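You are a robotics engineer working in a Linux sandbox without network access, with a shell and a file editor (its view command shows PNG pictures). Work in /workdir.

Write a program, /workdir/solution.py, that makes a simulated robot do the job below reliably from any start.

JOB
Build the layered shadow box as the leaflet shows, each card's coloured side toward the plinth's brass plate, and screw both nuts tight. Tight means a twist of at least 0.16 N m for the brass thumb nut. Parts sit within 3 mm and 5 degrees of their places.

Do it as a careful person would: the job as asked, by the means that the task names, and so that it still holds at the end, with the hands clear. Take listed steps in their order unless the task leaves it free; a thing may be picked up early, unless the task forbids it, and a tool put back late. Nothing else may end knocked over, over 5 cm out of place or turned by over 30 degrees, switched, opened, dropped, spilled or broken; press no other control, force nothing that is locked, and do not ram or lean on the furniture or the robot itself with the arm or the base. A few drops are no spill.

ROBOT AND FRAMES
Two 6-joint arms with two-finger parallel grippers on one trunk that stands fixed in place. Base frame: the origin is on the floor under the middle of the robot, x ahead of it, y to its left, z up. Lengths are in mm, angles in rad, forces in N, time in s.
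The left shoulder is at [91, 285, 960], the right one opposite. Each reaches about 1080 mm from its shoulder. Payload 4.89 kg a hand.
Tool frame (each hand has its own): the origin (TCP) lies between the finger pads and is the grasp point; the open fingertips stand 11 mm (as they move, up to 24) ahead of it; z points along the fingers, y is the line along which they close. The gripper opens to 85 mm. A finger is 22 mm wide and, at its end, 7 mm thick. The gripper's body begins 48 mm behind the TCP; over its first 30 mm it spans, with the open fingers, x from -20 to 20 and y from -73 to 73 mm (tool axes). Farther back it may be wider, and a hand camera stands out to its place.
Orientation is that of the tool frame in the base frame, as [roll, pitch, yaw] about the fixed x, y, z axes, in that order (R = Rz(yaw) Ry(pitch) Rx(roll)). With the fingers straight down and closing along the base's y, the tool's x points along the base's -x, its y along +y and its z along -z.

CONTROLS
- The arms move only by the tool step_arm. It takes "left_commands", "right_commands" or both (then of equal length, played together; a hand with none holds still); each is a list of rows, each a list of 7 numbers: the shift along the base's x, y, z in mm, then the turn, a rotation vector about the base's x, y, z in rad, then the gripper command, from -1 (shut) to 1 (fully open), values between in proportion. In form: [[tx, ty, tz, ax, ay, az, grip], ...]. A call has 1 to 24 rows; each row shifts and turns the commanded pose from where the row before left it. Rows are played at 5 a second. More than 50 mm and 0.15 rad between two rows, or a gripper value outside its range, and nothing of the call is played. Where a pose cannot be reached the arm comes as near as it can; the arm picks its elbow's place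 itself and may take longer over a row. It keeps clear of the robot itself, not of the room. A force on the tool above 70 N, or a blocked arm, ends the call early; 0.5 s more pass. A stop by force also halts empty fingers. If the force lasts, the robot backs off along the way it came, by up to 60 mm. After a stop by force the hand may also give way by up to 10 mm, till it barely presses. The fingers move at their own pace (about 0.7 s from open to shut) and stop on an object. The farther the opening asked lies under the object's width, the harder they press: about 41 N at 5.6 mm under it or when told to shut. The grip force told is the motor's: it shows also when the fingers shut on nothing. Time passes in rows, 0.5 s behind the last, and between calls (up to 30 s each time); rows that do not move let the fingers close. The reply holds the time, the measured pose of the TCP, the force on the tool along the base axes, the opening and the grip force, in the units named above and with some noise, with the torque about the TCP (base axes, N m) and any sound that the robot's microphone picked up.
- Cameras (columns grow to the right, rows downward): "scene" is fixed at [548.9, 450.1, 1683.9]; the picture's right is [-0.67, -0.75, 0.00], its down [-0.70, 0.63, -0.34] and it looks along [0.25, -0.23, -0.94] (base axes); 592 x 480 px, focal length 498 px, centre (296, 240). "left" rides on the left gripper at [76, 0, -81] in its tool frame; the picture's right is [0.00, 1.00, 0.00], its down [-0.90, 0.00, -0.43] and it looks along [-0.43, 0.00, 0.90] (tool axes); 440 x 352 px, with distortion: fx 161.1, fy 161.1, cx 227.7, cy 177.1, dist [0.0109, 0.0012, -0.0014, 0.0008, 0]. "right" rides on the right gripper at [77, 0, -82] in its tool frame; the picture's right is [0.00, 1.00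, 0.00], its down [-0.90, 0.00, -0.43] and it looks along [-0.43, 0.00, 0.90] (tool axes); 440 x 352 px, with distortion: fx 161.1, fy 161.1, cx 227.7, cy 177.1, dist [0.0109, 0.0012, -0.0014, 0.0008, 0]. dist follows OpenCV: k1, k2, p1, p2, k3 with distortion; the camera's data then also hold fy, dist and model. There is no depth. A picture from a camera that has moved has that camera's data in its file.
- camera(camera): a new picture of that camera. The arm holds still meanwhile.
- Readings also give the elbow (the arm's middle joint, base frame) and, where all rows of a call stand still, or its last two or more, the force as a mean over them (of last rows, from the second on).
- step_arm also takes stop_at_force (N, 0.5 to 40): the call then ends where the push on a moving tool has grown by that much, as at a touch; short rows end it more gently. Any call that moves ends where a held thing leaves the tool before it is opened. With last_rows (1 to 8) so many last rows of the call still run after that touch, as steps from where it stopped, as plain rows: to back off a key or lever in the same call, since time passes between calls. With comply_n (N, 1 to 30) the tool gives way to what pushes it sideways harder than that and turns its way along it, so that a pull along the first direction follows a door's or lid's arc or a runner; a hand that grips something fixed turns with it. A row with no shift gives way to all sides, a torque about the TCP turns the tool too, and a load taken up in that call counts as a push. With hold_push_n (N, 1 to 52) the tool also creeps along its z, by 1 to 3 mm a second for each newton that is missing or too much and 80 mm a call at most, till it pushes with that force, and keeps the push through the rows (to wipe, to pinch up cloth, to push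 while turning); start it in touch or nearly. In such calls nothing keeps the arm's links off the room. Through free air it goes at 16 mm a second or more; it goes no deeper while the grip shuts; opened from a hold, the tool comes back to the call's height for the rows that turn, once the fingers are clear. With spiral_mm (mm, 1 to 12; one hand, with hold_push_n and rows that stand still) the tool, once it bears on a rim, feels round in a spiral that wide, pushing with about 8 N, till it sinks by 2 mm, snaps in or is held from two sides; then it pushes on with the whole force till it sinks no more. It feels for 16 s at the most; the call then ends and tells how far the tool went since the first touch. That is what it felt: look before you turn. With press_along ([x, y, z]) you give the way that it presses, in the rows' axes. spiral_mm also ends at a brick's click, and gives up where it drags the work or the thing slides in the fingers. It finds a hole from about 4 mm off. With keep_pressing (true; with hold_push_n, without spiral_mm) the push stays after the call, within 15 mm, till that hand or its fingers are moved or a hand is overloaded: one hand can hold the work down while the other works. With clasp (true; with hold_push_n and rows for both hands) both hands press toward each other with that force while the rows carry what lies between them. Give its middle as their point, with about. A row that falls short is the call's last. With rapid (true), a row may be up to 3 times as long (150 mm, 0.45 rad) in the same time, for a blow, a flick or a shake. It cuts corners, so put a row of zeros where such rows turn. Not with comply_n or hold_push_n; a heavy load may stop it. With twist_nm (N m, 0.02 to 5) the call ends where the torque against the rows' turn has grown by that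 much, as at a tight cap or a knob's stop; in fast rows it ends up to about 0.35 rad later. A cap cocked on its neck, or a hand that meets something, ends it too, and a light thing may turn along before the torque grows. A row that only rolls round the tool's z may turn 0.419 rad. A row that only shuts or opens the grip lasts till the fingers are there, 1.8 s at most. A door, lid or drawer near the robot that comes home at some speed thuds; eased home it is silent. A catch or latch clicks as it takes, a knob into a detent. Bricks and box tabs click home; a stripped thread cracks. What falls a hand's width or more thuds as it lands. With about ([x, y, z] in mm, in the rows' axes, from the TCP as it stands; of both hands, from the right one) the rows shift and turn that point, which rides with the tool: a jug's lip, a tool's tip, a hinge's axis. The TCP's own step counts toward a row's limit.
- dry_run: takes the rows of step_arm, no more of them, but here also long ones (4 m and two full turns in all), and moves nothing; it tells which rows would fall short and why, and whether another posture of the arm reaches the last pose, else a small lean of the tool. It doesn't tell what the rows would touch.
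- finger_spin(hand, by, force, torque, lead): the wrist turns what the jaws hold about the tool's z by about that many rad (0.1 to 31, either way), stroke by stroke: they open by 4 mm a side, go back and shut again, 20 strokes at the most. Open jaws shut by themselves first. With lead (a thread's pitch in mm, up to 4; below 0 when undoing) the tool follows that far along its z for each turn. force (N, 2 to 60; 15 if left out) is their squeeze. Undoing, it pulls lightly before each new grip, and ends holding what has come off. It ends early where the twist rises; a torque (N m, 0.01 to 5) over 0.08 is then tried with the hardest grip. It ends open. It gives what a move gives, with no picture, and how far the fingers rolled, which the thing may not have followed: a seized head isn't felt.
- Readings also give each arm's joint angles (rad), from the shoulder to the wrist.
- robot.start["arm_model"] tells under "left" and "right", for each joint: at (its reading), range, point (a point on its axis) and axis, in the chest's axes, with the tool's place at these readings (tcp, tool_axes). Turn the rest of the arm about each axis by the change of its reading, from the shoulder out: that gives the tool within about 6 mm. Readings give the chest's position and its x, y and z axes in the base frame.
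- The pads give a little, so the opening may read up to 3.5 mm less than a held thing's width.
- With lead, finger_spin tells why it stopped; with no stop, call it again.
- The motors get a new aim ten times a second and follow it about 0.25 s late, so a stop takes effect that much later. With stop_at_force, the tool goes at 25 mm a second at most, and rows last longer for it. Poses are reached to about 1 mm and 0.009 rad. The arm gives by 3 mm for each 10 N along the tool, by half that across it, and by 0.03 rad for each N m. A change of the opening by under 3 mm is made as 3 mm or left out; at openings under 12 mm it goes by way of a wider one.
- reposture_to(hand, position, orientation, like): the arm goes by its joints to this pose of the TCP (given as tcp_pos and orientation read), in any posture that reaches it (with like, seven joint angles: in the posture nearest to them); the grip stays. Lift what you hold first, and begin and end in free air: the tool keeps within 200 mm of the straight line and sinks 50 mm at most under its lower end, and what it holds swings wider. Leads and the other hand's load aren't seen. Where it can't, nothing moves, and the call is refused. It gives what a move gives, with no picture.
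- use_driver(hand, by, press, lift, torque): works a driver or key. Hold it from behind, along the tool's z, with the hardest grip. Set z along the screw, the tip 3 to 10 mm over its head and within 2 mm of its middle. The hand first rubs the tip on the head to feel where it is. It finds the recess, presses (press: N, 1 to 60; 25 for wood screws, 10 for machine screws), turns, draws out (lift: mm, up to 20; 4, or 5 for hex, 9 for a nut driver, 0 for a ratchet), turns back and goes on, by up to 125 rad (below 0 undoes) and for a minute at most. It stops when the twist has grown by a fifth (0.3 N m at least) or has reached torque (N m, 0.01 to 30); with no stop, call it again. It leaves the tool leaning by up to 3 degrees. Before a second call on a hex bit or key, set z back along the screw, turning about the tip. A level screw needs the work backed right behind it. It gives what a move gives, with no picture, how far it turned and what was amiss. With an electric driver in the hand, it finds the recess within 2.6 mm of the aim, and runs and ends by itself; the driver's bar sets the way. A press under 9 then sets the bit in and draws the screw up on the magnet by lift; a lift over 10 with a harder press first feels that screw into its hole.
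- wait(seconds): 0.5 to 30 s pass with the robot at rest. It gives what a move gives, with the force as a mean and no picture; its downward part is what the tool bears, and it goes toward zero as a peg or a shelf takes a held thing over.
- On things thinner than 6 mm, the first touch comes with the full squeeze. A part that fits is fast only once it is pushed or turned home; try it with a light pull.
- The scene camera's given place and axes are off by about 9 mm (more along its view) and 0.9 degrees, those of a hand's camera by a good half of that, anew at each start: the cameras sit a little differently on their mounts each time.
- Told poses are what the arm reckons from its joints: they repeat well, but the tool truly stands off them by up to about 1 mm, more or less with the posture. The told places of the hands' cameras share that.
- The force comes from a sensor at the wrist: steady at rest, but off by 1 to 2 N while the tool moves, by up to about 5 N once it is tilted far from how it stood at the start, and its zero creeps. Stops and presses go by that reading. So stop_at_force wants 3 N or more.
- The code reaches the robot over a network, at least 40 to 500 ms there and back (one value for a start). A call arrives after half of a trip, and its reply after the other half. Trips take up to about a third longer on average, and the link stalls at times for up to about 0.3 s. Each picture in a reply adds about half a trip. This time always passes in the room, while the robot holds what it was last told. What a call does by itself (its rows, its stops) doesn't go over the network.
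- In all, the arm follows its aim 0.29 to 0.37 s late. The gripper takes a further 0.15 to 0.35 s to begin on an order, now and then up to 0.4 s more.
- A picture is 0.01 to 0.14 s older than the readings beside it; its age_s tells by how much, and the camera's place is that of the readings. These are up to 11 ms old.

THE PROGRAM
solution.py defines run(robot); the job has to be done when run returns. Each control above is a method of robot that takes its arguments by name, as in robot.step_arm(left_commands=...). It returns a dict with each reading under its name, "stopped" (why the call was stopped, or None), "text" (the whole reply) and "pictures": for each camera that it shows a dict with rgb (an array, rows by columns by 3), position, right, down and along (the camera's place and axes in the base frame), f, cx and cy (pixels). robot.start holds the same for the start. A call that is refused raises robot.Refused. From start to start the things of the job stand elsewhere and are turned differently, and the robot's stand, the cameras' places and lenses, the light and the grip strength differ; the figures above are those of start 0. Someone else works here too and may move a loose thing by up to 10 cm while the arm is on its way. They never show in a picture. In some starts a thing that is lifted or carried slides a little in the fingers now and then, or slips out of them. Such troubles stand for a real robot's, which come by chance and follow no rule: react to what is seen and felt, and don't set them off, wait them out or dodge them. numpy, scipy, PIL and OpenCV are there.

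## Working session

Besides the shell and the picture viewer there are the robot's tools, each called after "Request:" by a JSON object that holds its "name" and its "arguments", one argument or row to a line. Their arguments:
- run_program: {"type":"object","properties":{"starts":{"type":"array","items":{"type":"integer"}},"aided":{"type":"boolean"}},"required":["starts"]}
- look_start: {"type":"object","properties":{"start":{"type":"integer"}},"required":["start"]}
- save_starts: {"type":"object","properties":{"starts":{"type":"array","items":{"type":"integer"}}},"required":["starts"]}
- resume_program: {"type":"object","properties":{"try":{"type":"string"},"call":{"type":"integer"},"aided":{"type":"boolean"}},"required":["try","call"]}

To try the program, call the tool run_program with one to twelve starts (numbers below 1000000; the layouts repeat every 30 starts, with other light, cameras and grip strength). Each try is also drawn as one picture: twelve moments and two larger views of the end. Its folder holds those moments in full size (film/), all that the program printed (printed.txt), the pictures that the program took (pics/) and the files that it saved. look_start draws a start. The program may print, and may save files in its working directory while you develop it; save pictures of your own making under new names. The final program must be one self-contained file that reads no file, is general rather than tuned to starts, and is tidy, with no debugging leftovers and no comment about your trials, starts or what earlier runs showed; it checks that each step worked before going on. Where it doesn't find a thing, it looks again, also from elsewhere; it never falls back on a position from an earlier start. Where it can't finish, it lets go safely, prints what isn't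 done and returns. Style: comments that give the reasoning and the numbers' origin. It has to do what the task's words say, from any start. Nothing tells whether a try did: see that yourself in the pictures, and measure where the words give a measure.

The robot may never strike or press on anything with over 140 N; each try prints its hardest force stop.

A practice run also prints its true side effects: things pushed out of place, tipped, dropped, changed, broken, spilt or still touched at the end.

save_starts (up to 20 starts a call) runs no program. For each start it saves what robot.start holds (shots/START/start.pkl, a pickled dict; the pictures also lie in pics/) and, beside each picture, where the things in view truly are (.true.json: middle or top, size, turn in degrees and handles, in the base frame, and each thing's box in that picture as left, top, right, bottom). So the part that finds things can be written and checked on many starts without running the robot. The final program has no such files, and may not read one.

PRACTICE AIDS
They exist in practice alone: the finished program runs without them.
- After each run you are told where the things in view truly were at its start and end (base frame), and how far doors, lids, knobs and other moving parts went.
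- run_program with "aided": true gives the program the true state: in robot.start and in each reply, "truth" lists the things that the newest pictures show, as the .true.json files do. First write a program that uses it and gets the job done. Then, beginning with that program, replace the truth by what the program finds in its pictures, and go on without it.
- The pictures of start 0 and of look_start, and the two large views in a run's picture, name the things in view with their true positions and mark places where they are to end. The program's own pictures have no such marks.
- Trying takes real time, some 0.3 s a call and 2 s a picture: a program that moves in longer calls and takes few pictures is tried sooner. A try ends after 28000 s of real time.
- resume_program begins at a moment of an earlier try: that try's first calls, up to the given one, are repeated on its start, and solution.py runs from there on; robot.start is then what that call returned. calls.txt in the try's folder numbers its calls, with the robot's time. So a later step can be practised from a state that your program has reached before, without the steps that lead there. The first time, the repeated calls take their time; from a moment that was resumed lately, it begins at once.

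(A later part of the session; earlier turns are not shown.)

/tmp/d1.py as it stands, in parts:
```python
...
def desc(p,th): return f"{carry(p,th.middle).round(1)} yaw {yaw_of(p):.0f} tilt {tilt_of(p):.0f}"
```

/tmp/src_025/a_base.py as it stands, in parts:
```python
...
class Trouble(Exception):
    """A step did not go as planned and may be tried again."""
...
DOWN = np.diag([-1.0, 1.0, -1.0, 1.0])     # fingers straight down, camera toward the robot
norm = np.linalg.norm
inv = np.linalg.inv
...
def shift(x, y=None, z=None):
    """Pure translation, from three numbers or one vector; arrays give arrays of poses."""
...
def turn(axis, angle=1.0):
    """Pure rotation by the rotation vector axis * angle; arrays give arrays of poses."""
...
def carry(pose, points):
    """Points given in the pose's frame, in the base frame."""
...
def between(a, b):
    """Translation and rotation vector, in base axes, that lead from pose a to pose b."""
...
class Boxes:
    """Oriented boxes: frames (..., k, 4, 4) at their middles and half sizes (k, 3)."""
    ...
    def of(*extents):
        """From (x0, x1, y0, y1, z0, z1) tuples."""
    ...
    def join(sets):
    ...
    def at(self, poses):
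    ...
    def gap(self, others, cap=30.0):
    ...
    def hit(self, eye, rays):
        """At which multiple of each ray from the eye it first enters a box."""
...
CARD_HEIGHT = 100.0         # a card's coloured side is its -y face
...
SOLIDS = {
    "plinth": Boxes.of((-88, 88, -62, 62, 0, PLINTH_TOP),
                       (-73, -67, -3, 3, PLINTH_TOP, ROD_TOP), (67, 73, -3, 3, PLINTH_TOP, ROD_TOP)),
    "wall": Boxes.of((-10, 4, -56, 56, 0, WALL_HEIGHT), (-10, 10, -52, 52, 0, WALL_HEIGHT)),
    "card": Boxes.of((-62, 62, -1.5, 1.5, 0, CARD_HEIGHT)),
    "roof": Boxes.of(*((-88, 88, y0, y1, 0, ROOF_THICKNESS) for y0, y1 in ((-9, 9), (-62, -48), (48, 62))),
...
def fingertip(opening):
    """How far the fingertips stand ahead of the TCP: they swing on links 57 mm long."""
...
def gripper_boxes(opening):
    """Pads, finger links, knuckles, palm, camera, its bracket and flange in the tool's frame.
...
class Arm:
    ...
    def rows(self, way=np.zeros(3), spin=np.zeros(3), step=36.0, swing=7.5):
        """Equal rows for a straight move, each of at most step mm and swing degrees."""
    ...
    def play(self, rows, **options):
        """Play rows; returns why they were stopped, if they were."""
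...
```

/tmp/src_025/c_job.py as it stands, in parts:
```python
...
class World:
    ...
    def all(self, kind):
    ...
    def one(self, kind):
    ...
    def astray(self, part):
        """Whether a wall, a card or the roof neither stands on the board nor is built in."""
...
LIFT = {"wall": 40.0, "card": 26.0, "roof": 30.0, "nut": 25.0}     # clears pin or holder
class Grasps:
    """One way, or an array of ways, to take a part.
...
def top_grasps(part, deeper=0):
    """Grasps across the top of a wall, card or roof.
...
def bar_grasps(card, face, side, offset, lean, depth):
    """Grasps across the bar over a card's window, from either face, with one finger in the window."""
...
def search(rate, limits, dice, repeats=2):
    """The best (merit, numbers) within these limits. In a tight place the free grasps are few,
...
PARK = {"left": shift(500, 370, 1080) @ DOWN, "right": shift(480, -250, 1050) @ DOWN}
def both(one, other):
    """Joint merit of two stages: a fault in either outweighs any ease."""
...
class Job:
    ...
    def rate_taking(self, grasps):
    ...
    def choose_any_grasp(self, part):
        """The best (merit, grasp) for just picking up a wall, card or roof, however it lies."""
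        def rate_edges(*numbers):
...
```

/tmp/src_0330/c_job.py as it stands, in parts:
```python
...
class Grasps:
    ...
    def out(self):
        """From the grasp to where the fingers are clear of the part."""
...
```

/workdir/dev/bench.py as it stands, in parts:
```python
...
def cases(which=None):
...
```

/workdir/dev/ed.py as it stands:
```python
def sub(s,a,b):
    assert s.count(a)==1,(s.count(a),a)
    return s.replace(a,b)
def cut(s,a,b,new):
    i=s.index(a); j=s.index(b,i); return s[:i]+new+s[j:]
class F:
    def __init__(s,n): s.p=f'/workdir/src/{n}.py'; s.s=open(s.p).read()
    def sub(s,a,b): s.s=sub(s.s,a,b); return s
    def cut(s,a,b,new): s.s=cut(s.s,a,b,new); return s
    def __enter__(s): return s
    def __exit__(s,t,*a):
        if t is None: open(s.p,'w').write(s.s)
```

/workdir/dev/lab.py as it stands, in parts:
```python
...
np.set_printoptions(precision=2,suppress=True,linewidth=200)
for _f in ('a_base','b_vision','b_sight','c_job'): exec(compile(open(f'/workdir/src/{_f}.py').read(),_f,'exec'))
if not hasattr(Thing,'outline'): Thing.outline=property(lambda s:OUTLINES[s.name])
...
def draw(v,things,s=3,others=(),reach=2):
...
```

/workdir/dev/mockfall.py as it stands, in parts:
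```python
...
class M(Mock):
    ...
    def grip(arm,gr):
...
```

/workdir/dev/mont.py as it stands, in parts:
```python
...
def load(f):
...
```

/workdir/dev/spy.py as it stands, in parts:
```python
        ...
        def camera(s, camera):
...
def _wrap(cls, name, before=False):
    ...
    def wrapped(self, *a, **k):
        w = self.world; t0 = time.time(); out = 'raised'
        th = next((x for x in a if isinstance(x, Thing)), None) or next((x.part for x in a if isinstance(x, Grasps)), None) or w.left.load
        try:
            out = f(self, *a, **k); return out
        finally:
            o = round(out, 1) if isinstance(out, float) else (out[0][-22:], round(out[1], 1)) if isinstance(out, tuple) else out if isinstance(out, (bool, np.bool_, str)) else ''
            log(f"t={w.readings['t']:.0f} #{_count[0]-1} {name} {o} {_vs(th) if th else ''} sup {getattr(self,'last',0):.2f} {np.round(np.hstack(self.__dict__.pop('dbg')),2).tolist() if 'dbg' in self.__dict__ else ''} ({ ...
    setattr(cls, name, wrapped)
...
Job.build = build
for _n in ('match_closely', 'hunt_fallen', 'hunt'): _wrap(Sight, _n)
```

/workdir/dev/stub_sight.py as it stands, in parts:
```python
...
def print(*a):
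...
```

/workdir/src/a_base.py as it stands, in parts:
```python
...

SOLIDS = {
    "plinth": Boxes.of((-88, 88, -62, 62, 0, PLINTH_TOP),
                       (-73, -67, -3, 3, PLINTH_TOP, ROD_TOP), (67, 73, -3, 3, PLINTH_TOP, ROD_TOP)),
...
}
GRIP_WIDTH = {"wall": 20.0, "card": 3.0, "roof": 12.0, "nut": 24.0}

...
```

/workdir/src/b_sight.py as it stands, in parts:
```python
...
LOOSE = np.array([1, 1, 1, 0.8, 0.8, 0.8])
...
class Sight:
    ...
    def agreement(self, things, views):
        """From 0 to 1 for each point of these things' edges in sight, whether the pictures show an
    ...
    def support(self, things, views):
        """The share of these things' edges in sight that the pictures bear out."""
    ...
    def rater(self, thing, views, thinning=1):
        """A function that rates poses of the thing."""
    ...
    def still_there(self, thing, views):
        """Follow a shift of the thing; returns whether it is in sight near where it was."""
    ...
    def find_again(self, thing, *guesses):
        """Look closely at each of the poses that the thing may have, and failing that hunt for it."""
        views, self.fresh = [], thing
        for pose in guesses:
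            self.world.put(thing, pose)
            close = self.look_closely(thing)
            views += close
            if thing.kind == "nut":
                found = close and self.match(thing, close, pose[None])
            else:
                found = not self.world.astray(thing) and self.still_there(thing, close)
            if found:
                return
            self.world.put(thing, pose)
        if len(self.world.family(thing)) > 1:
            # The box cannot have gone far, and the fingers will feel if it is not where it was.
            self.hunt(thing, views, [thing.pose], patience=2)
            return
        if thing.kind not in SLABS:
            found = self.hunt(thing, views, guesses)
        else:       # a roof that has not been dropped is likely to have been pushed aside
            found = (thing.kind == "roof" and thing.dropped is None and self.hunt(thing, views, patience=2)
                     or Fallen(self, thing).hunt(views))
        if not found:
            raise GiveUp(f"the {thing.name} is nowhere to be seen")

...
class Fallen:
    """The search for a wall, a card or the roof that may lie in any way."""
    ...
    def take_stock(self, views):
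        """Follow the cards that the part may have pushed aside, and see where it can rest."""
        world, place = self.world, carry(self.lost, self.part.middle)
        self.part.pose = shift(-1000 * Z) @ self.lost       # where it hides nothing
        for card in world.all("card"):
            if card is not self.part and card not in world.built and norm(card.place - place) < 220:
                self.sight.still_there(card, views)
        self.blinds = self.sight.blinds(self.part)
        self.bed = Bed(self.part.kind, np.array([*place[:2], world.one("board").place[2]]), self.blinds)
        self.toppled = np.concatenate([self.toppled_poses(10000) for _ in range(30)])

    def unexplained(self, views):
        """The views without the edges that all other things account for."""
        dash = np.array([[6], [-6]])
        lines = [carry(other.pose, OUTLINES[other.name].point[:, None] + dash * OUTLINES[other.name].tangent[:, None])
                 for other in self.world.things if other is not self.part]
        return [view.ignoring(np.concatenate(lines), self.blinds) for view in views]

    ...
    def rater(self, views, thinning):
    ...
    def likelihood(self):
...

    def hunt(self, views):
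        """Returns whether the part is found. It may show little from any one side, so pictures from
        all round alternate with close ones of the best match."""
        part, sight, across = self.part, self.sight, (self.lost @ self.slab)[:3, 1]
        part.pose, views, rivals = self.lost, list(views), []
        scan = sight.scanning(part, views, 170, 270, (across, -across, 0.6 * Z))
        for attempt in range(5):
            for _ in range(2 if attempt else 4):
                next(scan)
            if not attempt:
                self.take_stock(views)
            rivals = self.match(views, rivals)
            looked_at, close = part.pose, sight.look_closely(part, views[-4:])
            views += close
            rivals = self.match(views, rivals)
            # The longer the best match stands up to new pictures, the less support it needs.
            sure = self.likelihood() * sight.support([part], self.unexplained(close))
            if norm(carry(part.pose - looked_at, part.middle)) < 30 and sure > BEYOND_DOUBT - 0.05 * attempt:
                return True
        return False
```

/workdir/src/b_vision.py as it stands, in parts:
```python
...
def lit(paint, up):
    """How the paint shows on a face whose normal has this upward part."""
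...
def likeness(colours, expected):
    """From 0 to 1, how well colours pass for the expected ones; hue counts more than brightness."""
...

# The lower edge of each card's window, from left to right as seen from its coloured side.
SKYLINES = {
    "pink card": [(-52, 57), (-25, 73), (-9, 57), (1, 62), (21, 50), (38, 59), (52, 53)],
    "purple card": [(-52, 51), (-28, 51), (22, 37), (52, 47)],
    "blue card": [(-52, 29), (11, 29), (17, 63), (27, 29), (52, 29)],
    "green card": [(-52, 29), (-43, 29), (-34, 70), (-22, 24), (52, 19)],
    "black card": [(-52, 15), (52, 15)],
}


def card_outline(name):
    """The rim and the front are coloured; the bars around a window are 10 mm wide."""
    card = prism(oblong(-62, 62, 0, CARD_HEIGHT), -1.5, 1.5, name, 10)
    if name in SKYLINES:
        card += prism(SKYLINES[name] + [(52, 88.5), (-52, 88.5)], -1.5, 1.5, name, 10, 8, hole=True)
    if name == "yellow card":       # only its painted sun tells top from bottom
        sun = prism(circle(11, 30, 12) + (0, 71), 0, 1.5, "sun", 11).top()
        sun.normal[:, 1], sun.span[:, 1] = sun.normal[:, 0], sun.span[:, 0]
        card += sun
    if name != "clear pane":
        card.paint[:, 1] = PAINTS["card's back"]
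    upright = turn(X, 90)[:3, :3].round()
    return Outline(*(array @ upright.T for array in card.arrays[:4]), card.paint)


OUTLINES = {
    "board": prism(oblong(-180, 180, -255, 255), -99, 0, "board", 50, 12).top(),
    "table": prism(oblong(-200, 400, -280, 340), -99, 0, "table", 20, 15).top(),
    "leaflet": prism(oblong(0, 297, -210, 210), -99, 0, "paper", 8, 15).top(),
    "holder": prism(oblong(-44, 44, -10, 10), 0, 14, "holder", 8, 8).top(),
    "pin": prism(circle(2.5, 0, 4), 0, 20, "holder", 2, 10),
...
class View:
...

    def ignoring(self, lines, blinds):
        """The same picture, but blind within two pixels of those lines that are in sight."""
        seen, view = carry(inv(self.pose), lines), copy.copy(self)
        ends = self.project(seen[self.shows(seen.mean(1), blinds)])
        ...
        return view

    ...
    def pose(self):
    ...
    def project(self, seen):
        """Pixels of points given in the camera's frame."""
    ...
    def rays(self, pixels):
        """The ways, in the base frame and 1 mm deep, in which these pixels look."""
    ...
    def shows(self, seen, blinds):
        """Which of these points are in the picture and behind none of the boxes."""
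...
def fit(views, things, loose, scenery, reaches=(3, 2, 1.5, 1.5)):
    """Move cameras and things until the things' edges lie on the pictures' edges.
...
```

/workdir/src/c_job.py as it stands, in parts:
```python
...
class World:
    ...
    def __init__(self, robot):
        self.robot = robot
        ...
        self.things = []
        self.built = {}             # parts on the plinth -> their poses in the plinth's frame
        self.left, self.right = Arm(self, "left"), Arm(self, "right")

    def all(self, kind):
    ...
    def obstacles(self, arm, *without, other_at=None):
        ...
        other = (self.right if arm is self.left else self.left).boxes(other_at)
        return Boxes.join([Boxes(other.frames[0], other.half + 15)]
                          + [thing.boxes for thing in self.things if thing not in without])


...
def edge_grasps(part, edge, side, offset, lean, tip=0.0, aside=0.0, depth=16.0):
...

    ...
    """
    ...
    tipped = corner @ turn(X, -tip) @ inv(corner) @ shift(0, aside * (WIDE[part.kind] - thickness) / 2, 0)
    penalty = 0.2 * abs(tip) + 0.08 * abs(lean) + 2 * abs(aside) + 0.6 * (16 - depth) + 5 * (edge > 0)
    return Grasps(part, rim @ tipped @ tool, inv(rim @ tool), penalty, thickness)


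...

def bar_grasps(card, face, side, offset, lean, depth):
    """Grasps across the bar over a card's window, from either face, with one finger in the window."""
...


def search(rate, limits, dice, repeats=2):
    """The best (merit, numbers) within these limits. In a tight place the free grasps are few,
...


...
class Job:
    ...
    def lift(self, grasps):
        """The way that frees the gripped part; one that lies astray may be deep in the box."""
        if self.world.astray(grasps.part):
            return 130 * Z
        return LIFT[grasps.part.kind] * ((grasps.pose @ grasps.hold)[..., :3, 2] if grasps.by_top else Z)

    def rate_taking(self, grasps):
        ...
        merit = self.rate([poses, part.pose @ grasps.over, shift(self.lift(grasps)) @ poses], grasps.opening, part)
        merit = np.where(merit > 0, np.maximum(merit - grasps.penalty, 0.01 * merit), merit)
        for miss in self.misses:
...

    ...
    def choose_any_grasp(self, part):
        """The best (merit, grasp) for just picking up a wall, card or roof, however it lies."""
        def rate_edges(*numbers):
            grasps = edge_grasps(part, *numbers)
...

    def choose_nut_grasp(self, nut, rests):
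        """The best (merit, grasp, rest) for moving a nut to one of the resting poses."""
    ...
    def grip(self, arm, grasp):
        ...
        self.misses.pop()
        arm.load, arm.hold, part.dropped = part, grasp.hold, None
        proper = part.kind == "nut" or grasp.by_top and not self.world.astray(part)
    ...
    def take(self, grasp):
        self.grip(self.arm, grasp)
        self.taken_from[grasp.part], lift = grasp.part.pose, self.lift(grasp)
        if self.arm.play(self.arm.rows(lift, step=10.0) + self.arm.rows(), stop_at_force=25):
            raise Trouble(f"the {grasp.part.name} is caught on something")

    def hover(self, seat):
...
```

```bash
cd /workdir; sed -n 215,471p src/a_base.py
```

```text
        self.name, self.kind, self.pose = name, kind, pose
        self.dropped = None         # its pose on the board right under where it last slipped

    @property
    def boxes(self):
        return SOLIDS[self.kind].at(self.pose)

    @property
    def place(self):
        return self.pose[:3, 3]

    @property
    def middle(self):
        """The middle of its main box, in its own frame."""
        return SOLIDS[self.kind].frames[0, :3, 3]


# ------------------------------------------------------------------------------- the arms


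def fingertip(opening):
    """How far the fingertips stand ahead of the TCP: they swing on links 57 mm long."""
    return 24.2 - 57 + np.sqrt(57 ** 2 - (opening / 2 - 5) ** 2)


def gripper_boxes(opening):
    """Pads, finger links, knuckles, palm, camera, its bracket and flange in the tool's frame.
    The sizes were found by touching the table's edge."""
    tip, inner = fingertip(opening), opening / 2
    knuckle = 63 + opening / 8.5
    sides = [(-x, x, s * inner, s * (inner + y), back, front) for s in (-1, 1)
             for x, y, back, front in ((11, 7.5, tip - 38, tip), (8, 13.5, tip - 42, tip - 6),
                                       (16, 36, tip - 62, tip - 41),
                                       (20, 18 + (knuckle - inner) / 2, -55, tip - 62))]
    return Boxes.of(*sides, (-20, 20, -inner, inner, -55, -48),
                    (-20, 20, -knuckle, knuckle, -84, -55),
                    (-38, 38, -38, 38, -150, -75), (38, 108, -24, 24, -125, -70),
                    (-54, -38, -17, 17, -125, -78), (-42, 42, -42, 42, -285, -150))


class Posture:
    """Closed-form inverse kinematics of one arm for an array of tool poses.

    The lengths are read off robot.start["arm_model"]: the base axis stands at (60, +-420),
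    the shoulder at z 960, the links are 425 and 392 long, the wrist's centre lies 242 behind
    the TCP and 134 inward of the arm's plane, and the wrist's two offsets are 100 and 127.
    """

    def __init__(self, side, poses):
        self.shoulder = np.array([60.0, 420.0 * side, 960.0])
        z = poses[:, :3, 2]
        self.centre = poses[:, :3, 3] - 242 * z
        out = self.centre - self.shoulder
        heading = (np.arctan2(out[:, 1], out[:, 0])
                   + side * np.arcsin(134 / np.maximum(norm(out[:, :2], axis=1), 135)))
        self.normal = np.stack([-np.sin(heading), np.cos(heading), 0 * heading], 1)
        self.link = unit(np.cross(z, self.normal))
        self.wrist = self.centre - 100 * self.link + 127 * side * self.normal
        self.stretch = norm(self.wrist - self.shoulder, axis=1)
        self.roll = np.degrees(np.arccos(np.clip(-(poses[:, :3, 0] * self.link).sum(1), -1, 1)))
        self.skew = np.degrees(np.arcsin(np.clip(abs((z * self.normal).sum(1)), 0, 1)))
        along = unit(self.wrist - self.shoulder)
        bend = np.arccos(np.clip((self.stretch ** 2 + 392 ** 2 - 425 ** 2)
                                 / (2 * 392 * self.stretch), -1, 1))[:, None]
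        self.forearm = np.cos(bend) * along - np.sin(bend) * np.cross(along, self.normal)
        self.fold = 90 + np.degrees(np.arctan2(-(self.forearm * self.link).sum(1),
                                               (np.cross(self.forearm, self.normal) * self.link).sum(1)))
        self.inward = -side * self.normal

    def spare(self, room_wall):
        """The least reserve, in mm or degrees, to any of the arm's limits."""
        return np.min([814 - self.stretch,              # 817 is a straight elbow
                       self.stretch - 200,
                       168 - self.roll,                 # the last joint turns +-175
                       178 - self.fold,                # the wrist's first joint ends at 183
                       65 - self.skew,                  # at 90 the wrist is singular
                       room_wall - 88 - self.wrist[:, 1]], axis=0)  # its housing is 75 thick

    def boxes(self):
        """The wrist's housings, the forearm, and the upper arm, which lies 138 inward of it."""
        forearm, inward = self.forearm, self.inward
        upper = self.wrist - 392 * forearm - self.shoulder
        frames = np.tile(np.eye(4), (len(forearm), 4, 1, 1))
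        for k, (middle, x) in enumerate(((self.centre - 50 * self.link, self.link),
                                         (self.wrist + 64 * inward, self.link),
                                         (self.wrist - 196 * forearm, forearm),
                                         (self.shoulder + upper / 2 + 138 * inward, unit(upper)))):
            frames[:, k, :3] = np.stack([x, self.normal, np.cross(x, self.normal), middle], 2)
        return Boxes(frames, np.array([[90.0, 45, 45], [45, 110, 45], [230, 45, 45], [275, 70, 65]]))


class Arm:
    """One arm: its readings, what it carries, and moves that keep clear of the known things."""

    def __init__(self, world, hand):
        self.world, self.hand = world, hand
        self.side = 1 if hand == "left" else -1
        self.asked = 85.0           # the opening asked for
        self.load = None            # the carried Thing
        self.hold = None            # its pose in the tool's frame
        self.first_hold = None      # the same before any sliding; None for a makeshift hold

    # -- state

    def reading(self, name):
        return self.world.readings[f"{self.hand}_{name}"]

    @property
    def pose(self):
        pose = shift(self.reading("tcp_pos"))
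        pose[:3, :3] = Rotation.from_euler("xyz", self.reading("orientation")).as_matrix()
        return pose

    @property
    def opening(self):
        return self.reading("opening")

    def boxes(self, poses=None, opening=None):
        poses = self.pose[None] if poses is None else poses
        opening = self.opening if opening is None else opening
        return Boxes.join([gripper_boxes(opening).at(poses), Posture(self.side, poses).boxes()])

    def laden(self, poses, opening):
        """The arm's boxes with those of its load, which may have slid down in the fingers."""
        load = [SOLIDS[self.load.kind].at(shift(-slide * Z) @ poses @ self.hold)
                for slide in (0, 6) if self.load]
        return Boxes.join([self.boxes(poses, opening), *load])

    def spare(self, poses):
        return Posture(self.side, poses).spare(self.world.room_wall)

    # -- planning

    def route(self, goal, margin):
        """Poses to pass on the way to the goal, or None: the shortest way through a small
        graph of poses above both ends, whose edges are checked only when a way uses them."""
        start = self.pose
        fixed = self.world.obstacles(self, self.load)

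        def free(poses):
            gaps = self.laden(poses, max(self.opening, self.asked)).gaps(fixed)
            return np.c_[gaps.reshape(len(poses), -1), self.spare(poses) + margin]

        nodes = [start, goal]
        for end in (start, goal):
            home = unit((Posture(self.side, end[None]).shoulder - end[:3, 3]) * (1, 1, 0))
            nodes += [shift(up * Z + back * home) @ end
                      for up in (0, 25, 60, 100, 150) for back in (0, 20, 50, 120) if up + back]
            nodes += [shift(-back * end[:3, 2]) @ end for back in (30, 80)]
        for x, y, z in itertools.product((560, 700), (150, 320), (1020, 1100)):
            place = shift(x, y if self.side > 0 else y - 400, z)
            nodes += [place @ turn(Z, yaw) @ DOWN for yaw in (-120, -50, 50, 120)]
        for pose in sweep(start, goal, 90.0)[1:-1]:
            level = max(start[2, 3], goal[2, 3]) - pose[2, 3]
            nodes += [shift(out, 0, level + up) @ pose for out in (-40, 0, 40) for up in (0, 25)]
        nodes = np.array(nodes)
        room = free(nodes)
        if room[1].min() < -3:
            return None
        # What is close together at either end may stay as close on the way.
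        need = np.minimum(margin, room[:2].min(0) - 1.5)
        nodes = nodes[(room >= need).all(1)]
        cosine = (np.einsum("aij,bij->ab", nodes[:, :3, :3], nodes[:, :3, :3]) - 1) / 2
        cost = (40 + norm(nodes[:, None, :3, 3] - nodes[None, :, :3, 3], axis=2)
                + 4 * np.degrees(np.arccos(np.clip(cosine, -1, 1))))
        if self.load:
            # Should the load slip, it had better fall a short way and far from the table's edge.
            x, y, z = carry(inv(self.world.one("table").pose), (nodes @ self.hold)[:, :3, 3]).T
            risk = z / 200 + np.maximum(z + 50 - np.minimum(x + 200, y + 280), 0) / 50
            cost *= 1 + risk[:, None] + risk
        checked = set()
        while True:
            length, before = dijkstra(cost, indices=0, return_predecessors=True)
            if np.isinf(length[1]):
                return None
            way = [1]
            while way[0]:
                way.insert(0, before[way[0]])
            for a, b in zip(way, way[1:]):
                if (a, b) not in checked:
                    if (free(sweep(nodes[a], nodes[b])) < need).any():
                        cost[a, b] = cost[b, a] = np.inf
                        break
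                    checked.add((a, b))
            else:
                return list(nodes[way[1:]])

    # -- moving

    def rows(self, way=np.zeros(3), spin=np.zeros(3), step=36.0, swing=7.5):
        """Equal rows for a straight move, each of at most step mm and swing degrees."""
        count = int(np.ceil(max(norm(way) / step, norm(spin) / swing, 1e-6)))
        row = [*(np.asarray(way) / count), *np.radians(spin / count), self.asked / 42.5 - 1]
        return [[float(v) for v in row]] * count

    def take(self, reply):
        """Note a reply's readings, and whether the load is still between the fingers."""
        self.world.readings = reply
        if self.load:
            self.load.pose = self.pose @ self.hold
            if self.opening < GRIP_WIDTH[self.load.kind] / 3 or "left the tool" in str(reply["stopped"]):
                name, self.load = self.load.name, None
                raise Slipped(f"the {name} slipped out of the fingers")
        return reply["stopped"]

    def play(self, rows, **options):
        """Play rows; returns why they were stopped, if they were."""
        for k in range(0, len(rows), 24):
            commands = {f"{self.hand}_commands": rows[k:k + 24]}
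            stopped = self.take(self.world.robot.step_arm(**commands, **options))
            if stopped:
                return stopped
        return None

    def follow(self, poses, step=36.0):
        """Go through the poses, pausing at each so that the lagging arm cuts no corner."""
        rows = []
        for a, b in zip([self.pose] + poses, poses):
            rows += self.rows(*between(a, b), step) + self.rows()
        stopped = self.play(rows)
        if stopped:
            raise Trouble(f"the {self.hand} arm was {stopped}")
        if max(map(norm, between(self.pose, poses[-1]))) > 10:
            raise NoWay(f"the {self.hand} arm fell short of its goal")

    def travel(self, goal, opening=None):
        if opening is not None:
            self.asked = opening
        way = self.route(goal, 10.0) or self.route(goal, 4.0) or self.route(goal, 1.0)
        if way is None:
            raise NoWay(f"no free way for the {self.hand} arm")
        self.follow(way)

    def settle(self, goal, point=np.zeros(3)):
        """Go straight to the goal and take out what is left of the error at this tool point."""
        self.follow([goal], step=15.0)
        for _ in range(3):
            error = carry(goal, point) - carry(self.pose, point)
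            spin = between(self.pose, goal)[1]
            if norm(spin) > 0.45:
                self.follow([goal])
            elif norm(error) > 0.35:
                self.follow([shift(error) @ self.pose])
            else:
                break

    def feel(self, way, force, speed=25.0):
        """Move straight until the push grows by force; returns whether it touched."""
        return bool(self.play(self.rows(way, step=speed / 5) + self.rows(), stop_at_force=force))

    def grip(self, opening):
        self.asked = opening
        self.play(self.rows())

    def release(self, opening):
        self.load = None
        self.grip(opening)
```

```bash
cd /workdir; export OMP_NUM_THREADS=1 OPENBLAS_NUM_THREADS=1
cat > /tmp/e1.py <<'EOF'
exec(open('/workdir/dev/ed.py').read())
sky='''# The lower edge of each card's window, from left to right as seen from its coloured side.
SKYLINES = {
    "pink card": [(-52, 57), (-25, 73), (-9, 57), (1, 62), (21, 50), (38, 59), (52, 53)],
    "purple card": [(-52, 51), (-28, 51), (22, 37), (52, 47)],
    "blue card": [(-52, 29), (11, 29), (17, 63), (27, 29), (52, 29)],
    "green card": [(-52, 29), (-43, 29), (-34, 70), (-22, 24), (52, 19)],
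    "black card": [(-52, 15), (52, 15)],
}
'''
with F('b_vision') as f:
    f.sub(sky+'\n\n','')
    f.sub('[(52, 88.5), (-52, 88.5)]','[(52, WINDOW_TOP), (-52, WINDOW_TOP)]')
    f.cut('    def ignoring(self, lines, blinds):','    @property\n    def pose','''    def ignoring(self, lines, blinds, backdrop, paint):
        """The same picture, but blind along those lines that are in sight, and blind before
        the backdrop except around this paint."""
        view, pixels = copy.copy(self), np.indices(self.size).T.reshape(-1, 2)
        clear = np.isinf(backdrop.hit(self.pose[:3, 3], self.rays(pixels))).reshape(self.heeded.shape)
        painted = np.max([likeness(self.smooth / self.camera.white, lit(paint, up)) for up in (0.2, 0.9)], axis=0)
        view.heeded = np.uint8(clear) | cv2.dilate(np.uint8(painted > 0.6), np.ones((5, 5)))
        seen = carry(inv(self.pose), lines)
        ends = self.project(seen[self.shows(seen.mean(1), blinds)])
        cv2.polylines(view.heeded, list(np.rint(ends).astype(np.int32)), False, 0, 3)
        return view

''')
with F('a_base') as f:
    f.sub('SOLIDS = {\n',sky+'WINDOW_TOP = 88.5\n\nSOLIDS = {\n')
    f.sub('GRIP_WIDTH = {','''# Where it matters that eyes and fingers can pass through a window: its bars, and steps under it.
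WINDOWED = {name: Boxes.of((-62, 62, -1.5, 1.5, WINDOW_TOP, CARD_HEIGHT),
                           *((x, x + 10, -1.5, 1.5, 0, CARD_HEIGHT) for x in (-62, 52)),
                           *((a[0], b[0], -1.5, 1.5, 0, max(a[1], b[1])) for a, b in zip(line, line[1:])))
            for name, line in SKYLINES.items()}
GRIP_WIDTH = {''')
    f.sub('''        self.name, self.kind, self.pose = name, kind, pose
''','''        self.name, self.kind, self.pose, self.solid = name, kind, pose, SOLIDS[kind]
''')
    f.sub('return SOLIDS[self.kind].at(self.pose)','return self.solid.at(self.pose)')
with F('b_sight') as f:
    f.sub('''                self.sight.still_there(card, views)
        self.blinds''','''                self.sight.still_there(card, views)
                card.solid = WINDOWED.get(card.name, card.solid)
        self.blinds''')
    f.sub('''"""The views without the edges that all other things account for."""''','''"""The views without the edges that other things or the leaflet's drawings account for."""''')
    f.sub('''        return [view.ignoring(np.concatenate(lines), self.blinds) for view in views]''','''        leaflet, paint = self.world.one("leaflet").boxes, OUTLINES[self.part.name].paint[0, 0]
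        return [view.ignoring(np.concatenate(lines), self.blinds, leaflet, paint) for view in views]''')
EOF
python /tmp/e1.py; (python dev/b6.py "[12,19,24,27,28]" > /tmp/o1 2>&1 &) ; python dev/b6.py "[30,31,32,34,36]"; sleep 5; cat /tmp/o1
```

```text
30 302 purple  err 3 tilt 35/35 n 46k/66 sup 0.52 close 0.52 odds 1.00 riv 0.30 11+13s
31 310 purple BAD err 93 tilt 75/27 n 61k/6 sup 0.22 close 0.23 odds 1.00 riv 0.20 11+16s
32 305 purple  err 3 tilt 92/90 n 35k/161 sup 0.57 close 0.54 odds 1.00 12+12s
34 316 blue c  err 1 tilt 0/0 n 68k/39 sup 0.53 close 0.55 odds 1.00 riv 0.25 12+15s
36 307 yellow  err 2 tilt 105/107 n 50k/9 sup 0.46 close 0.20 odds 1.00 riv 0.33 12+14s
12 210 pink c BAD err 140 tilt 37/40 n 70k/522 sup 0.19 close 0.19 odds 1.00 riv 0.20 12+7s
19 246 purple BAD err 48 tilt 155/5 n 41k/79 sup 0.23 close 0.23 odds 1.00 riv 0.23 10+6s
24 283 purple  err 3 tilt 32/28 n 43k/150 sup 0.35 close 0.35 odds 1.00 riv 0.28 11+6s
27 283 purple  err 2 tilt 28/28 n 42k/154 sup 0.44 close 0.19 odds 1.00 12+11s
28 210 pink c BAD err 154 tilt 35/41 n 70k/493 sup 0.16 close 0.13 odds 1.00 riv 0.16 13+13s
```

```bash
cd /workdir; export OMP_NUM_THREADS=1 OPENBLAS_NUM_THREADS=1
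cat > dev/b7.py <<'EOF'
"""draws the true pose of cases with the heeded mask"""
exec(open('/workdir/dev/b5.py').read())
TP=pickle.load(open('/workdir/dev/true5.pkl','rb')); ims=[]
for lab,S,p,V,close,T in cases(eval(sys.argv[1])):
    V=V+close; k=int(lab.split()[0]); Fa=Fallen(S,p); Fa.take_stock(V); U=Fa.unexplained(V); p.pose=TP[k]
    rate=S.rater(p,U); m0=rate(p.pose[None],2.)[0]; m1=rate(p.pose[None],3.5)[0]
    fit(U,[p],{(p,):3*LOOSE},S.world.things)
    print(lab,desc(p.pose,p),T['centre'],'lost',desc(Fa.lost,p),'merit',round(m0,1),round(m1,1),'sup',[(round(S.support([p],[u]),2),len(S.agreement([p],[u]))) for u in U],'odds',Fa.likelihood())
    for u in U[-int(sys.argv[2]):]:
        im=draw(u,[p],1,[t for t in S.world.things if t is not p]); im[u.heeded==0]//=2; ims.append(im)
while len(ims)%3: ims.append(0*ims[0])
cv2.imwrite('/tmp/v.png',np.vstack([np.hstack(ims[i:i+3]) for i in range(0,len(ims),3)]))
EOF
python dev/b7.py "[19,28]" 4
```

```text
19 246 purple [927. 437. 798.] y-90 t4 [927.0, 437.0, 799.0] lost [931. 437. 799.] y-90 t0 merit 18.4 19.4 sup [(np.float64(0.29), 83), (np.float64(0.52), 71)] odds 0.9799477485104112
28 210 pink c [849. 252. 890.] y-96 t42 [852.0, 249.0, 891.0] lost [863. 259. 799.] y-90 t0 merit 20.4 26.6 sup [(np.float64(0.24), 65), (np.float64(0.33), 65), (np.float64(0.22), 19), (np.float64(0.18), 19)] odds 1.0
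```

View /tmp/v.png

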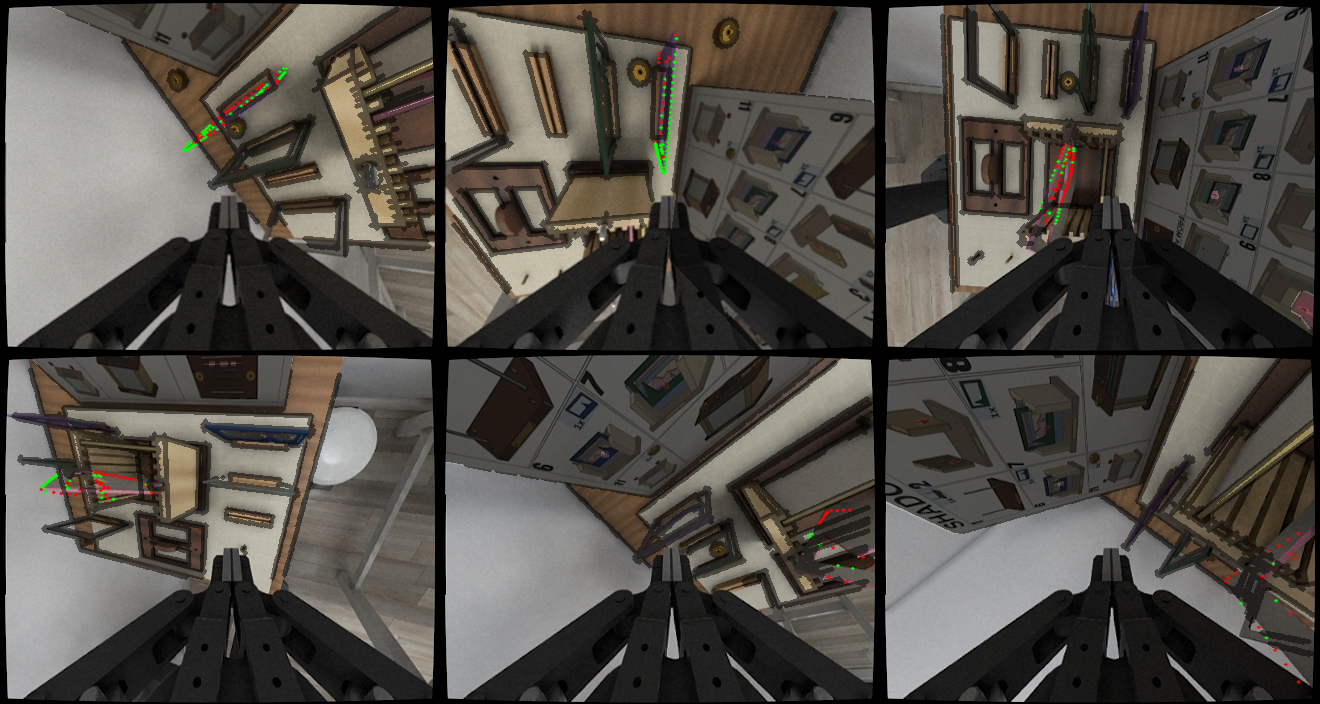

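```bash
cd /workdir; grep -h "GRIP left" runs/02[2-5]_*/log.txt | grep "top=False" | sed -E 's/.*GRIP left (.*) top=False w=([0-9.]+) tip ([0-9]+) at (\[[^]]*\]).*opening ([0-9.]+).*/\3 \1 w\2 \4 open \5/' | sort -n | awk '$1>0' ; cat dev/mockfall.py | head -50
```

```text
3 green card w3 [53.9 -0.  85.6] open 11.2
3 purple card w3 [34.3  0.  84.2] open 6.8
3 yellow card w3 [-12.6  -0.   15.7] open 3.2
4 purple card w3 [16.8  0.  84.6] open 6.8
4 purple card w3 [30.4  0.  84.2] open 6.8
8 purple card w3 [44.2  0.  12.5] open 0.0
9 purple card w3 [-47.6   0.   56.6] open 0.0
10 purple card w3 [52.9  0.  84.3] open 13.3
14 purple card w3 [52.5 -0.  84.2] open 13.3
17 clear pane w3 [-48.    0.   79.6] open 5.6
20 green card w3 [24.7  0.  84.8] open 6.7
20 purple card w3 [-15.5  -0.   84.2] open 0.0
23 purple card w3 [53.3  0.  84.1] open 6.0
25 yellow card w3 [33.1  0.  84.1] open 0.0
36 purple card w3 [-53.    0.   88.1] open 0.0
39 purple card w3 [-46.1  -0.   40. ] open 0.0
40 purple card w3 [-46.1   0.   13.4] open 0.0
44 yellow card w3 [57.3  0.  13.1] open 10.5
46 yellow card w3 [44.1  0.  88.5] open 0.0
47 yellow card w3 [56.5  0.  10.1] open 9.5
48 green card w3 [52.1  0.  45.9] open 9.6
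49 green card w3 [53.5  0.  78.6] open 10.7
49 purple card w3 [55.8  0.  92.1] open 0.0
51 blue card w3 [57.3 -0.  25. ] open 0.0
54 blue card w3 [-56.5  -0.   59.2] open 0.0
55 clear pane w3 [-56.1   0.   31. ] open 11.2
"""kinematic test of picking up the fallen parts of dev/fall_truth.pkl"""
exec(open('/workdir/dev/falls.py').read())
from mock import Mock
T=pickle.load(open('/workdir/dev/fall_truth.pkl','rb'))
class M(Mock):
    def __init__(s,st): s.start=s.st=dict(st); s.calls=0; s.width=None; s.hold={}
    def step_arm(s,**k):
        before=dict(s.st); st=Mock.step_arm(s,**k); st['stopped']=None
        for h in('left','right'):
            if h+'_commands' in k:
                w=42.5*(k[h+'_commands'][-1][6]+1)
                if w>0: s.hold[h]=0
                elif before[h+'_opening']>0 and s.next: s.hold[h]=s.next.pop()
                st[h+'_opening']=max(w,s.hold.get(h,0))
        return st
def case(S,p,vs,label):
    w0=S.world; rb=M(w0.readings); rb.next=[]; J=Job(rb); w=J.world; w.things=w0.things; w.built=w0.built
    J.seats={p:card_seat(LAYERS.index(p.name)) if p.kind=='card' else wall_seat(1) if p.kind=='wall' else ROOF_SEAT}
    S=J.sight; S.look=lambda hand='left':type('V',(),{'pose':getattr(w,hand).pose@CAMERA})()
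    S.calibrate_right=lambda v:print(f'[{len(v)} views]',end=''); S.match=lambda *a:True; S.confirm=S.check_load=lambda *a:True; S.height_over_seat=lambda *a:0; S.find_again=lambda *a:None
    g=J.grip
    def grip(arm,gr):
        st=arm.settle
        def settle(*a): st(*a); rb.next=[gr.width]
        arm.settle=settle; g(arm,gr); del arm.settle
        print(f' {arm.hand}:{"top" if gr.by_top else gr.width} z{arm.pose[:3,2].round(1)}',end='')
    J.grip=grip; t=time.time(); t0=rb.st['t']; print(label,end='')
    try: J.fit(p); print(' OK',end='')
    except (Trouble,GiveUp) as e: print(' FAIL',e,end='')
    print(f' sim {rb.st["t"]-t0:.0f} cpu {time.time()-t:.0f}')
if __name__=='__main__':
    for c in fall_cases():
        if (c[0],c[1]) not in T: continue
        S,p,vs=load_fall(c); p.pose=T[c[0],c[1]]; case(S,p,vs,f'{c[0][-7:]} {c[2]}')
```

```bash
cd /workdir; export OMP_NUM_THREADS=1 OPENBLAS_NUM_THREADS=1
cat > /tmp/e2.py <<'EOF'
exec(open('/workdir/dev/ed.py').read())
with F('c_job') as f:
    f.sub('''        self.built = {}             # parts on the plinth -> their poses in the plinth's frame
''','''        self.built = {}             # parts on the plinth -> their poses in the plinth's frame
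        self.fence = Boxes.of()     # the room that a lost part may take up
''')
    f.sub('return Boxes.join([Boxes(other.frames[0], other.half + 15)]','return Boxes.join([Boxes(other.frames[0], other.half + 15), self.fence]')
    f.sub('''    penalty = 0.2 * abs(tip) + 0.08 * abs(lean) + 2 * abs(aside) + 0.6 * (16 - depth) + 5 * (edge > 0)
''','''    penalty = (0.2 * abs(tip) + np.maximum(abs(tip) - 42, 0) + 0.08 * abs(lean) + 2 * abs(aside)
               + 0.6 * (16 - depth) + 5 * (edge > 0))
''')
    f.cut('def bar_grasps(','def search(','''def bar_grasps(card, bar, face, side, offset, lean, depth):
    """Grasps across a bar round a card's window, from either face, with one finger in the window.
    Bar 0 is the top one, and bars -1 and 1 are those at its sides."""
    bar, face, side = np.floor([bar, face, side])
    middle = shift(57 * bar, 0, np.where(bar, 50, 94)) @ turn(Y, 90 * bar) @ shift(offset, 0, 0)
    tool = (middle @ turn(X, 90 + 180 * face) @ turn(Z, 180 * side) @ turn(Y, lean) @ DOWN
            @ shift(0, 0, depth - fingertip(11)))
    return Grasps(card, tool, inv(tool), 20 - depth + 0.1 * abs(lean) + 0.05 * abs(offset) + 2 * abs(bar), 11.0)


''')
    f.sub('''        """The way that frees the gripped part; one that lies astray may be deep in the box."""
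        if self.world.astray(grasps.part):
            return 130 * Z
        return LIFT[grasps.part.kind] * ((grasps.pose @ grasps.hold)[..., :3, 2] if grasps.by_top else Z)
''','''        """The way that frees the gripped part; one that has fallen may be deep among others."""
        part = grasps.part
        if self.world.astray(part) or (part.dropped is not None and part.kind != "nut"
                                       and norm(part.place - self.taken_from[part][:3, 3]) > 10):
            return 130 * Z
        return LIFT[part.kind] * ((grasps.pose @ grasps.hold)[..., :3, 2] if grasps.by_top else Z)
''')
    f.sub('''        merit = np.where(merit > 0, np.maximum(merit - grasps.penalty''','''        if part.kind != "nut":      # nothing else may be between the pads, but a rod inside a wall
            jaws = Boxes.of((-11, 11, -grasps.opening / 2, grasps.opening / 2, -20, fingertip(grasps.opening)))
            others = Boxes.join([thing.boxes for thing in self.world.things if thing not in (part, self.plinth)])
            merit = both(merit, jaws.at(poses).gap(others, 0.0))
        merit = np.where(merit > 0, np.maximum(merit - grasps.penalty''')
    f.cut('        def rate_edges(*numbers):','    def choose_nut_grasp','''        def best(kind, *limits):
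            def rate(*numbers):
                grasps = kind(part, *numbers)
                clear = gripper_boxes(grasps.opening).at(grasps.tool).gap(WINDOWED.get(part.name, part.solid), 3.0)
                return both(self.rate_taking(grasps), 2 * (clear - 1))

            merit, numbers = search(rate, limits, self.dice)
            return merit, kind(part, *numbers)

        # Tipped by more than 55 degrees, the pads would push the part out.
        options = [best(edge_grasps, (0, 4), (0, 2), (-1, 1), (-50, 50), (-55, 55), (-1, 1), (6, 16))]
        if part.name in WINDOWED:
            options.append(best(bar_grasps, (-1, 2), (0, 2), (0, 2), (-36, 36), (-35, 35), (0.4, 8)))
        return max(options, key=first)

''')
    f.sub('''        self.grip(self.arm, grasp)
        self.taken_from[grasp.part], lift = grasp.part.pose, self.lift(grasp)
        if self.arm.play(self.arm.rows(lift, step=10.0) + self.arm.rows(), stop_at_force=25):
            raise Trouble(f"the {grasp.part.name} is caught on something")
''','''        arm, part = self.arm, grasp.part
        self.grip(arm, grasp)
        lift = self.lift(grasp)
        self.taken_from[part], part.dropped = part.pose, None
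        if arm.play(arm.rows(lift, step=10.0) + arm.rows(), stop_at_force=25):
            raise Trouble(f"the {part.name} is caught on something")
''')
    f.sub('arm.load, arm.hold, part.dropped = part, grasp.hold, None','arm.load, arm.hold = part, grasp.hold')
with F('b_sight') as f:
    f.sub('''                     or Fallen(self, thing).hunt(views))''','''                     or Fallen(self, thing).find(views))''')
    f.sub('''    def hunt(self, views):
        """Returns whether the part is found. It may show little''','''    def find(self, views):
        """Returns whether the part is found. Meanwhile the hand keeps out of where it may stick up."""
        place, near = self.lost[:3, 3], norm((self.lost[:3, 3] - self.world.one("plinth").place)[:2]) < 100
        self.world.fence = Boxes.of((-90, 90, -90, 90, 0, 210 if near else 120)).at(shift(place))
        try:
            return self.hunt(views)
        finally:
            self.world.fence = Boxes.of()

    def hunt(self, views):
        """Returns whether the part is found. It may show little''')
s=open('/workdir/dev/spy.py').read()
s=s.replace("th = next((x for x in a if isinstance(x, Thing)), None) or","th = getattr(self, 'part', None) or next((x for x in a if isinstance(x, Thing)), None) or")
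s=s.replace("sup {getattr(self,'last',0):.2f}","sup {getattr(getattr(self,'sight',self),'last',0):.2f}")
s=s.replace("for _n in ('match_closely', 'hunt_fallen', 'hunt'): _wrap(Sight, _n)","_wrap(Sight, 'hunt')\nfor _n in ('match', 'find'): _wrap(Fallen, _n)")
open('/workdir/dev/spy.py','w').write(s)
EOF
python /tmp/e2.py; (python dev/reg.py runs/024_start276 > /tmp/o1 2>&1 &); timeout 560 python dev/mockfall.py; cat /tmp/o1
```

```text
_start0 green card left:11.0 z[-0.  0. -1.][2 views] right:3 z[ 0.8  0.2 -0.5] left:top z[-0.7 -0.6 -0.3][2 views] OK sim 100 cpu 12
start10 pink card left:top z[ 0.   0.1 -1. ][2 views] OK sim 42 cpu 1
start12 yellow card left:3 z[ 0.1  0.5 -0.8][2 views] OK sim 44 cpu 2
start14 yellow card left:top z[-0.2  0.  -1. ][2 views] OK sim 42 cpu 1
start14 pink card left:11.0 z[ 0.  0. -1.][2 views] right:3 z[ 0.3  0.6 -0.8] left:top z[-0.1 -0.1 -1. ][2 views] OK sim 103 cpu 14
start19 wall left:20 z[-0.1 -0.5 -0.9][2 views] right:20 z[ 0.4  0.8 -0.4] left:top z[-0.4 -0.7 -0.6][2 views] OK sim 107 cpu 4
_start2 yellow card left:top z[-0.1 -0.4 -0.9][2 views] OK sim 42 cpu 1
_start2 pink card FAIL the fingers cannot get at the pink card sim 1 cpu 3
start20 pink card left:3 z[ 0.3  0.8 -0.5][2 views] right:3 z[ 0.2  0.5 -0.8] left:top z[-0.4 -0.6 -0.7][2 views] OK sim 99 cpu 9
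_start5 yellow card left:top z[ 0. -0. -1.] OK sim 28 cpu 1
_start5 pink card left:top z[-0.1  0.  -1. ] OK sim 28 cpu 1
_start8 yellow card left:3 z[ 0.9 -0.4 -0.2][2 views] right:3 z[ 0.8  0.2 -0.6] left:top z[ 0.6 -0.2 -0.8][2 views] OK sim 92 cpu 7
```

```bash
cd /workdir; export OMP_NUM_THREADS=1 OPENBLAS_NUM_THREADS=1
cat > /tmp/e3.py <<'EOF'
exec(open('/workdir/dev/ed.py').read())
with F('c_job') as f:
    f.sub('''        if self.world.astray(part) or (part.dropped is not None and part.kind != "nut"
                                       and norm(part.place - self.taken_from[part][:3, 3]) > 10):
''','''        fallen = part.dropped is not None and norm(part.place - self.taken_from[part][:3, 3]) > 10
        if self.world.astray(part) or fallen and part.kind != "nut" and part not in self.world.built:
''')
EOF
python /tmp/e3.py
cat > dev/b8.py <<'EOF'
"""grasp planning on the true poses of all benchmark cases"""
exec(open('/workdir/dev/b5.py').read())
from mock import Mock
TP=pickle.load(open('/workdir/dev/true5.pkl','rb'))
for lab,S,p,V,close,T in cases(eval(sys.argv[1])):
    k=int(lab.split()[0]); w0=S.world; rb=type('R',(),{'start':w0.readings})(); J=Job(rb); w=J.world; w.things=w0.things; w.built=w0.built; p.pose=TP[k]; p.dropped=None
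    w.readings=dict(w.readings); w.readings['right_tcp_pos']=PARK['right'][:3,3]; w.readings['right_orientation']=[np.pi,0,np.pi]
    for c in w.all('card'):
        if c is not p and c not in w.built: c.solid=WINDOWED.get(c.name,c.solid)
    t=time.time(); top=J.rate_taking(top_grasps(p)).max(); s=''
    if top<0:
        m,g=J.choose_any_grasp(p); s=f'any {m:.1f} w{g.width} tip {norm(between(g.tool, inv(g.hold))[1]):.0f} at {carry(inv(g.hold), fingertip(0) * Z).round()}'
    print(lab,desc(p.pose,p),f'top {top:.0f}',s,f'{time.time()-t:.0f}s',flush=True)
EOF
(python dev/b8.py "list(range(0,25))" > /tmp/o2 2>&1 &) ; python dev/b8.py "list(range(25,50))" | grep any; sleep 10; grep any /tmp/o2; cat /tmp/o1
```

```text
25 286 green  [774. 485. 768.] y-90 t89 top -36 any 38.2 w11.0 tip 0 at [57. -8. 64.] 3s
26 279 yellow [857. 487. 767.] y-90 t91 top -152 any 22.6 w3 tip 44 at [50. -0.  4.] 2s
27 283 purple [882. 487. 792.] y-90 t28 top -10 any -4.9 w3 tip 32 at [46.  0. 88.] 6s
29 223 clear  [903. 322. 806.] y-21 t91 top -76 any 34.8 w3 tip 18 at [-51.  -0.  79.] 1s
30 302 purple [887. 436. 789.] y-90 t37 top -10 any -5.1 w3 tip 32 at [33.  0. 94.] 6s
32 305 purple [935. 442. 770.] y127 t92 top -149 any 43.0 w3 tip 4 at [-48.  -0.  19.] 2s
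33 314 green  [752. 435. 791.] y-90 t38 top -10 any 40.6 w3 tip 3 at [52.  0. 26.] 3s
35 300 blue c [952.  81. 765.] y-88 t96 top -215 any 28.3 w11.0 tip 0 at [57.  7. 59.] 3s
36 307 yellow [890. 366. 864.] y-86 t107 top -165 any 47.6 w3 tip 0 at [-10.   0.  16.] 2s
38 307 green  [773. 400. 769.] y-92 t89 top -31 any 34.2 w3 tip 24 at [-55.   0.  94.] 7s
39 307 black  [787. 407. 759.] y-89 t90 top -111 any 18.9 w11.0 tip 0 at [29.  4. 94.] 6s
40 307 clear  [752. 153. 764.] y-59 t83 top -48 any 17.6 w3 tip 46 at [56.  0. 95.] 1s
47 300 blue c [973.  81. 787.] y-90 t63 top -171 any 32.4 w11.0 tip 0 at [57.  8. 50.] 3s
0 rt0 green  [884. 415. 767.] y-90 t91 top -158 any 32.3 w11.0 tip 0 at [35.  8. 94.] 3s
2 t12 yellow [849. 257. 885.] y-105 t41 top -22 any 48.9 w3 tip 24 at [27.  0. 84.] 2s
4 t14 pink c [742.  72. 760.] y-90 t98 top -50 any 31.5 w11.0 tip 0 at [57. -5. 74.] 5s
5 t19 wall [781. 326. 784.] y171 t76 top -118 any 25.3 w20 tip 47 at [ 0.  7. 97.] 2s
7 rt2 pink c [856. 252. 894.] y-92 t29 top -6 any 48.9 w3 tip 24 at [-52.   0.  84.] 8s
8 t20 pink c [828.  73. 798.] y-90 t45 top -68 any 33.2 w3 tip 38 at [47.  0. 33.] 4s
11 rt8 yellow [825. 312. 872.] y-121 t91 top -95 any 45.9 w3 tip 11 at [20.  0. 16.] 2s
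15 223 yellow [803. 484. 767.] y-90 t90 top -121 any 26.4 w3 tip 43 at [55.  0. 10.] 2s
16 223 blue c [922. 176. 768.] y46 t87 top -121 any 47.3 w3 tip 0 at [47.  0. 35.] 7s
17 223 clear  [902. 321. 808.] y156 t92 top -76 any 37.6 w3 tip 13 at [46.  0. 80.] 1s
18 232 yellow [841. 487. 805.] y0 t90 top -174 any 43.6 w3 tip 10 at [ 50.   0. 101.] 2s
20 249 blue c [940. 151. 805.] y-91 t39 top -4 any 52.4 w3 tip 0 at [-56.  -0.  84.] 3s
24 283 purple [882. 487. 793.] y-89 t28 top -10 any -4.5 w3 tip 28 at [54.  0. 92.] 6s
024_start276 max [0.4 0.7 0.  0.  0.  0.1] {'board': 0.49, 'plinth': 0.52, 'roof': 0.62, 'wall': 0.66, 'card': 0.52} {'card_left': 0.38, 'cardright': 0.68, 'roof_left': 0.26, 'roofright': 0.38, 'wall_left': 0.68} 66
```

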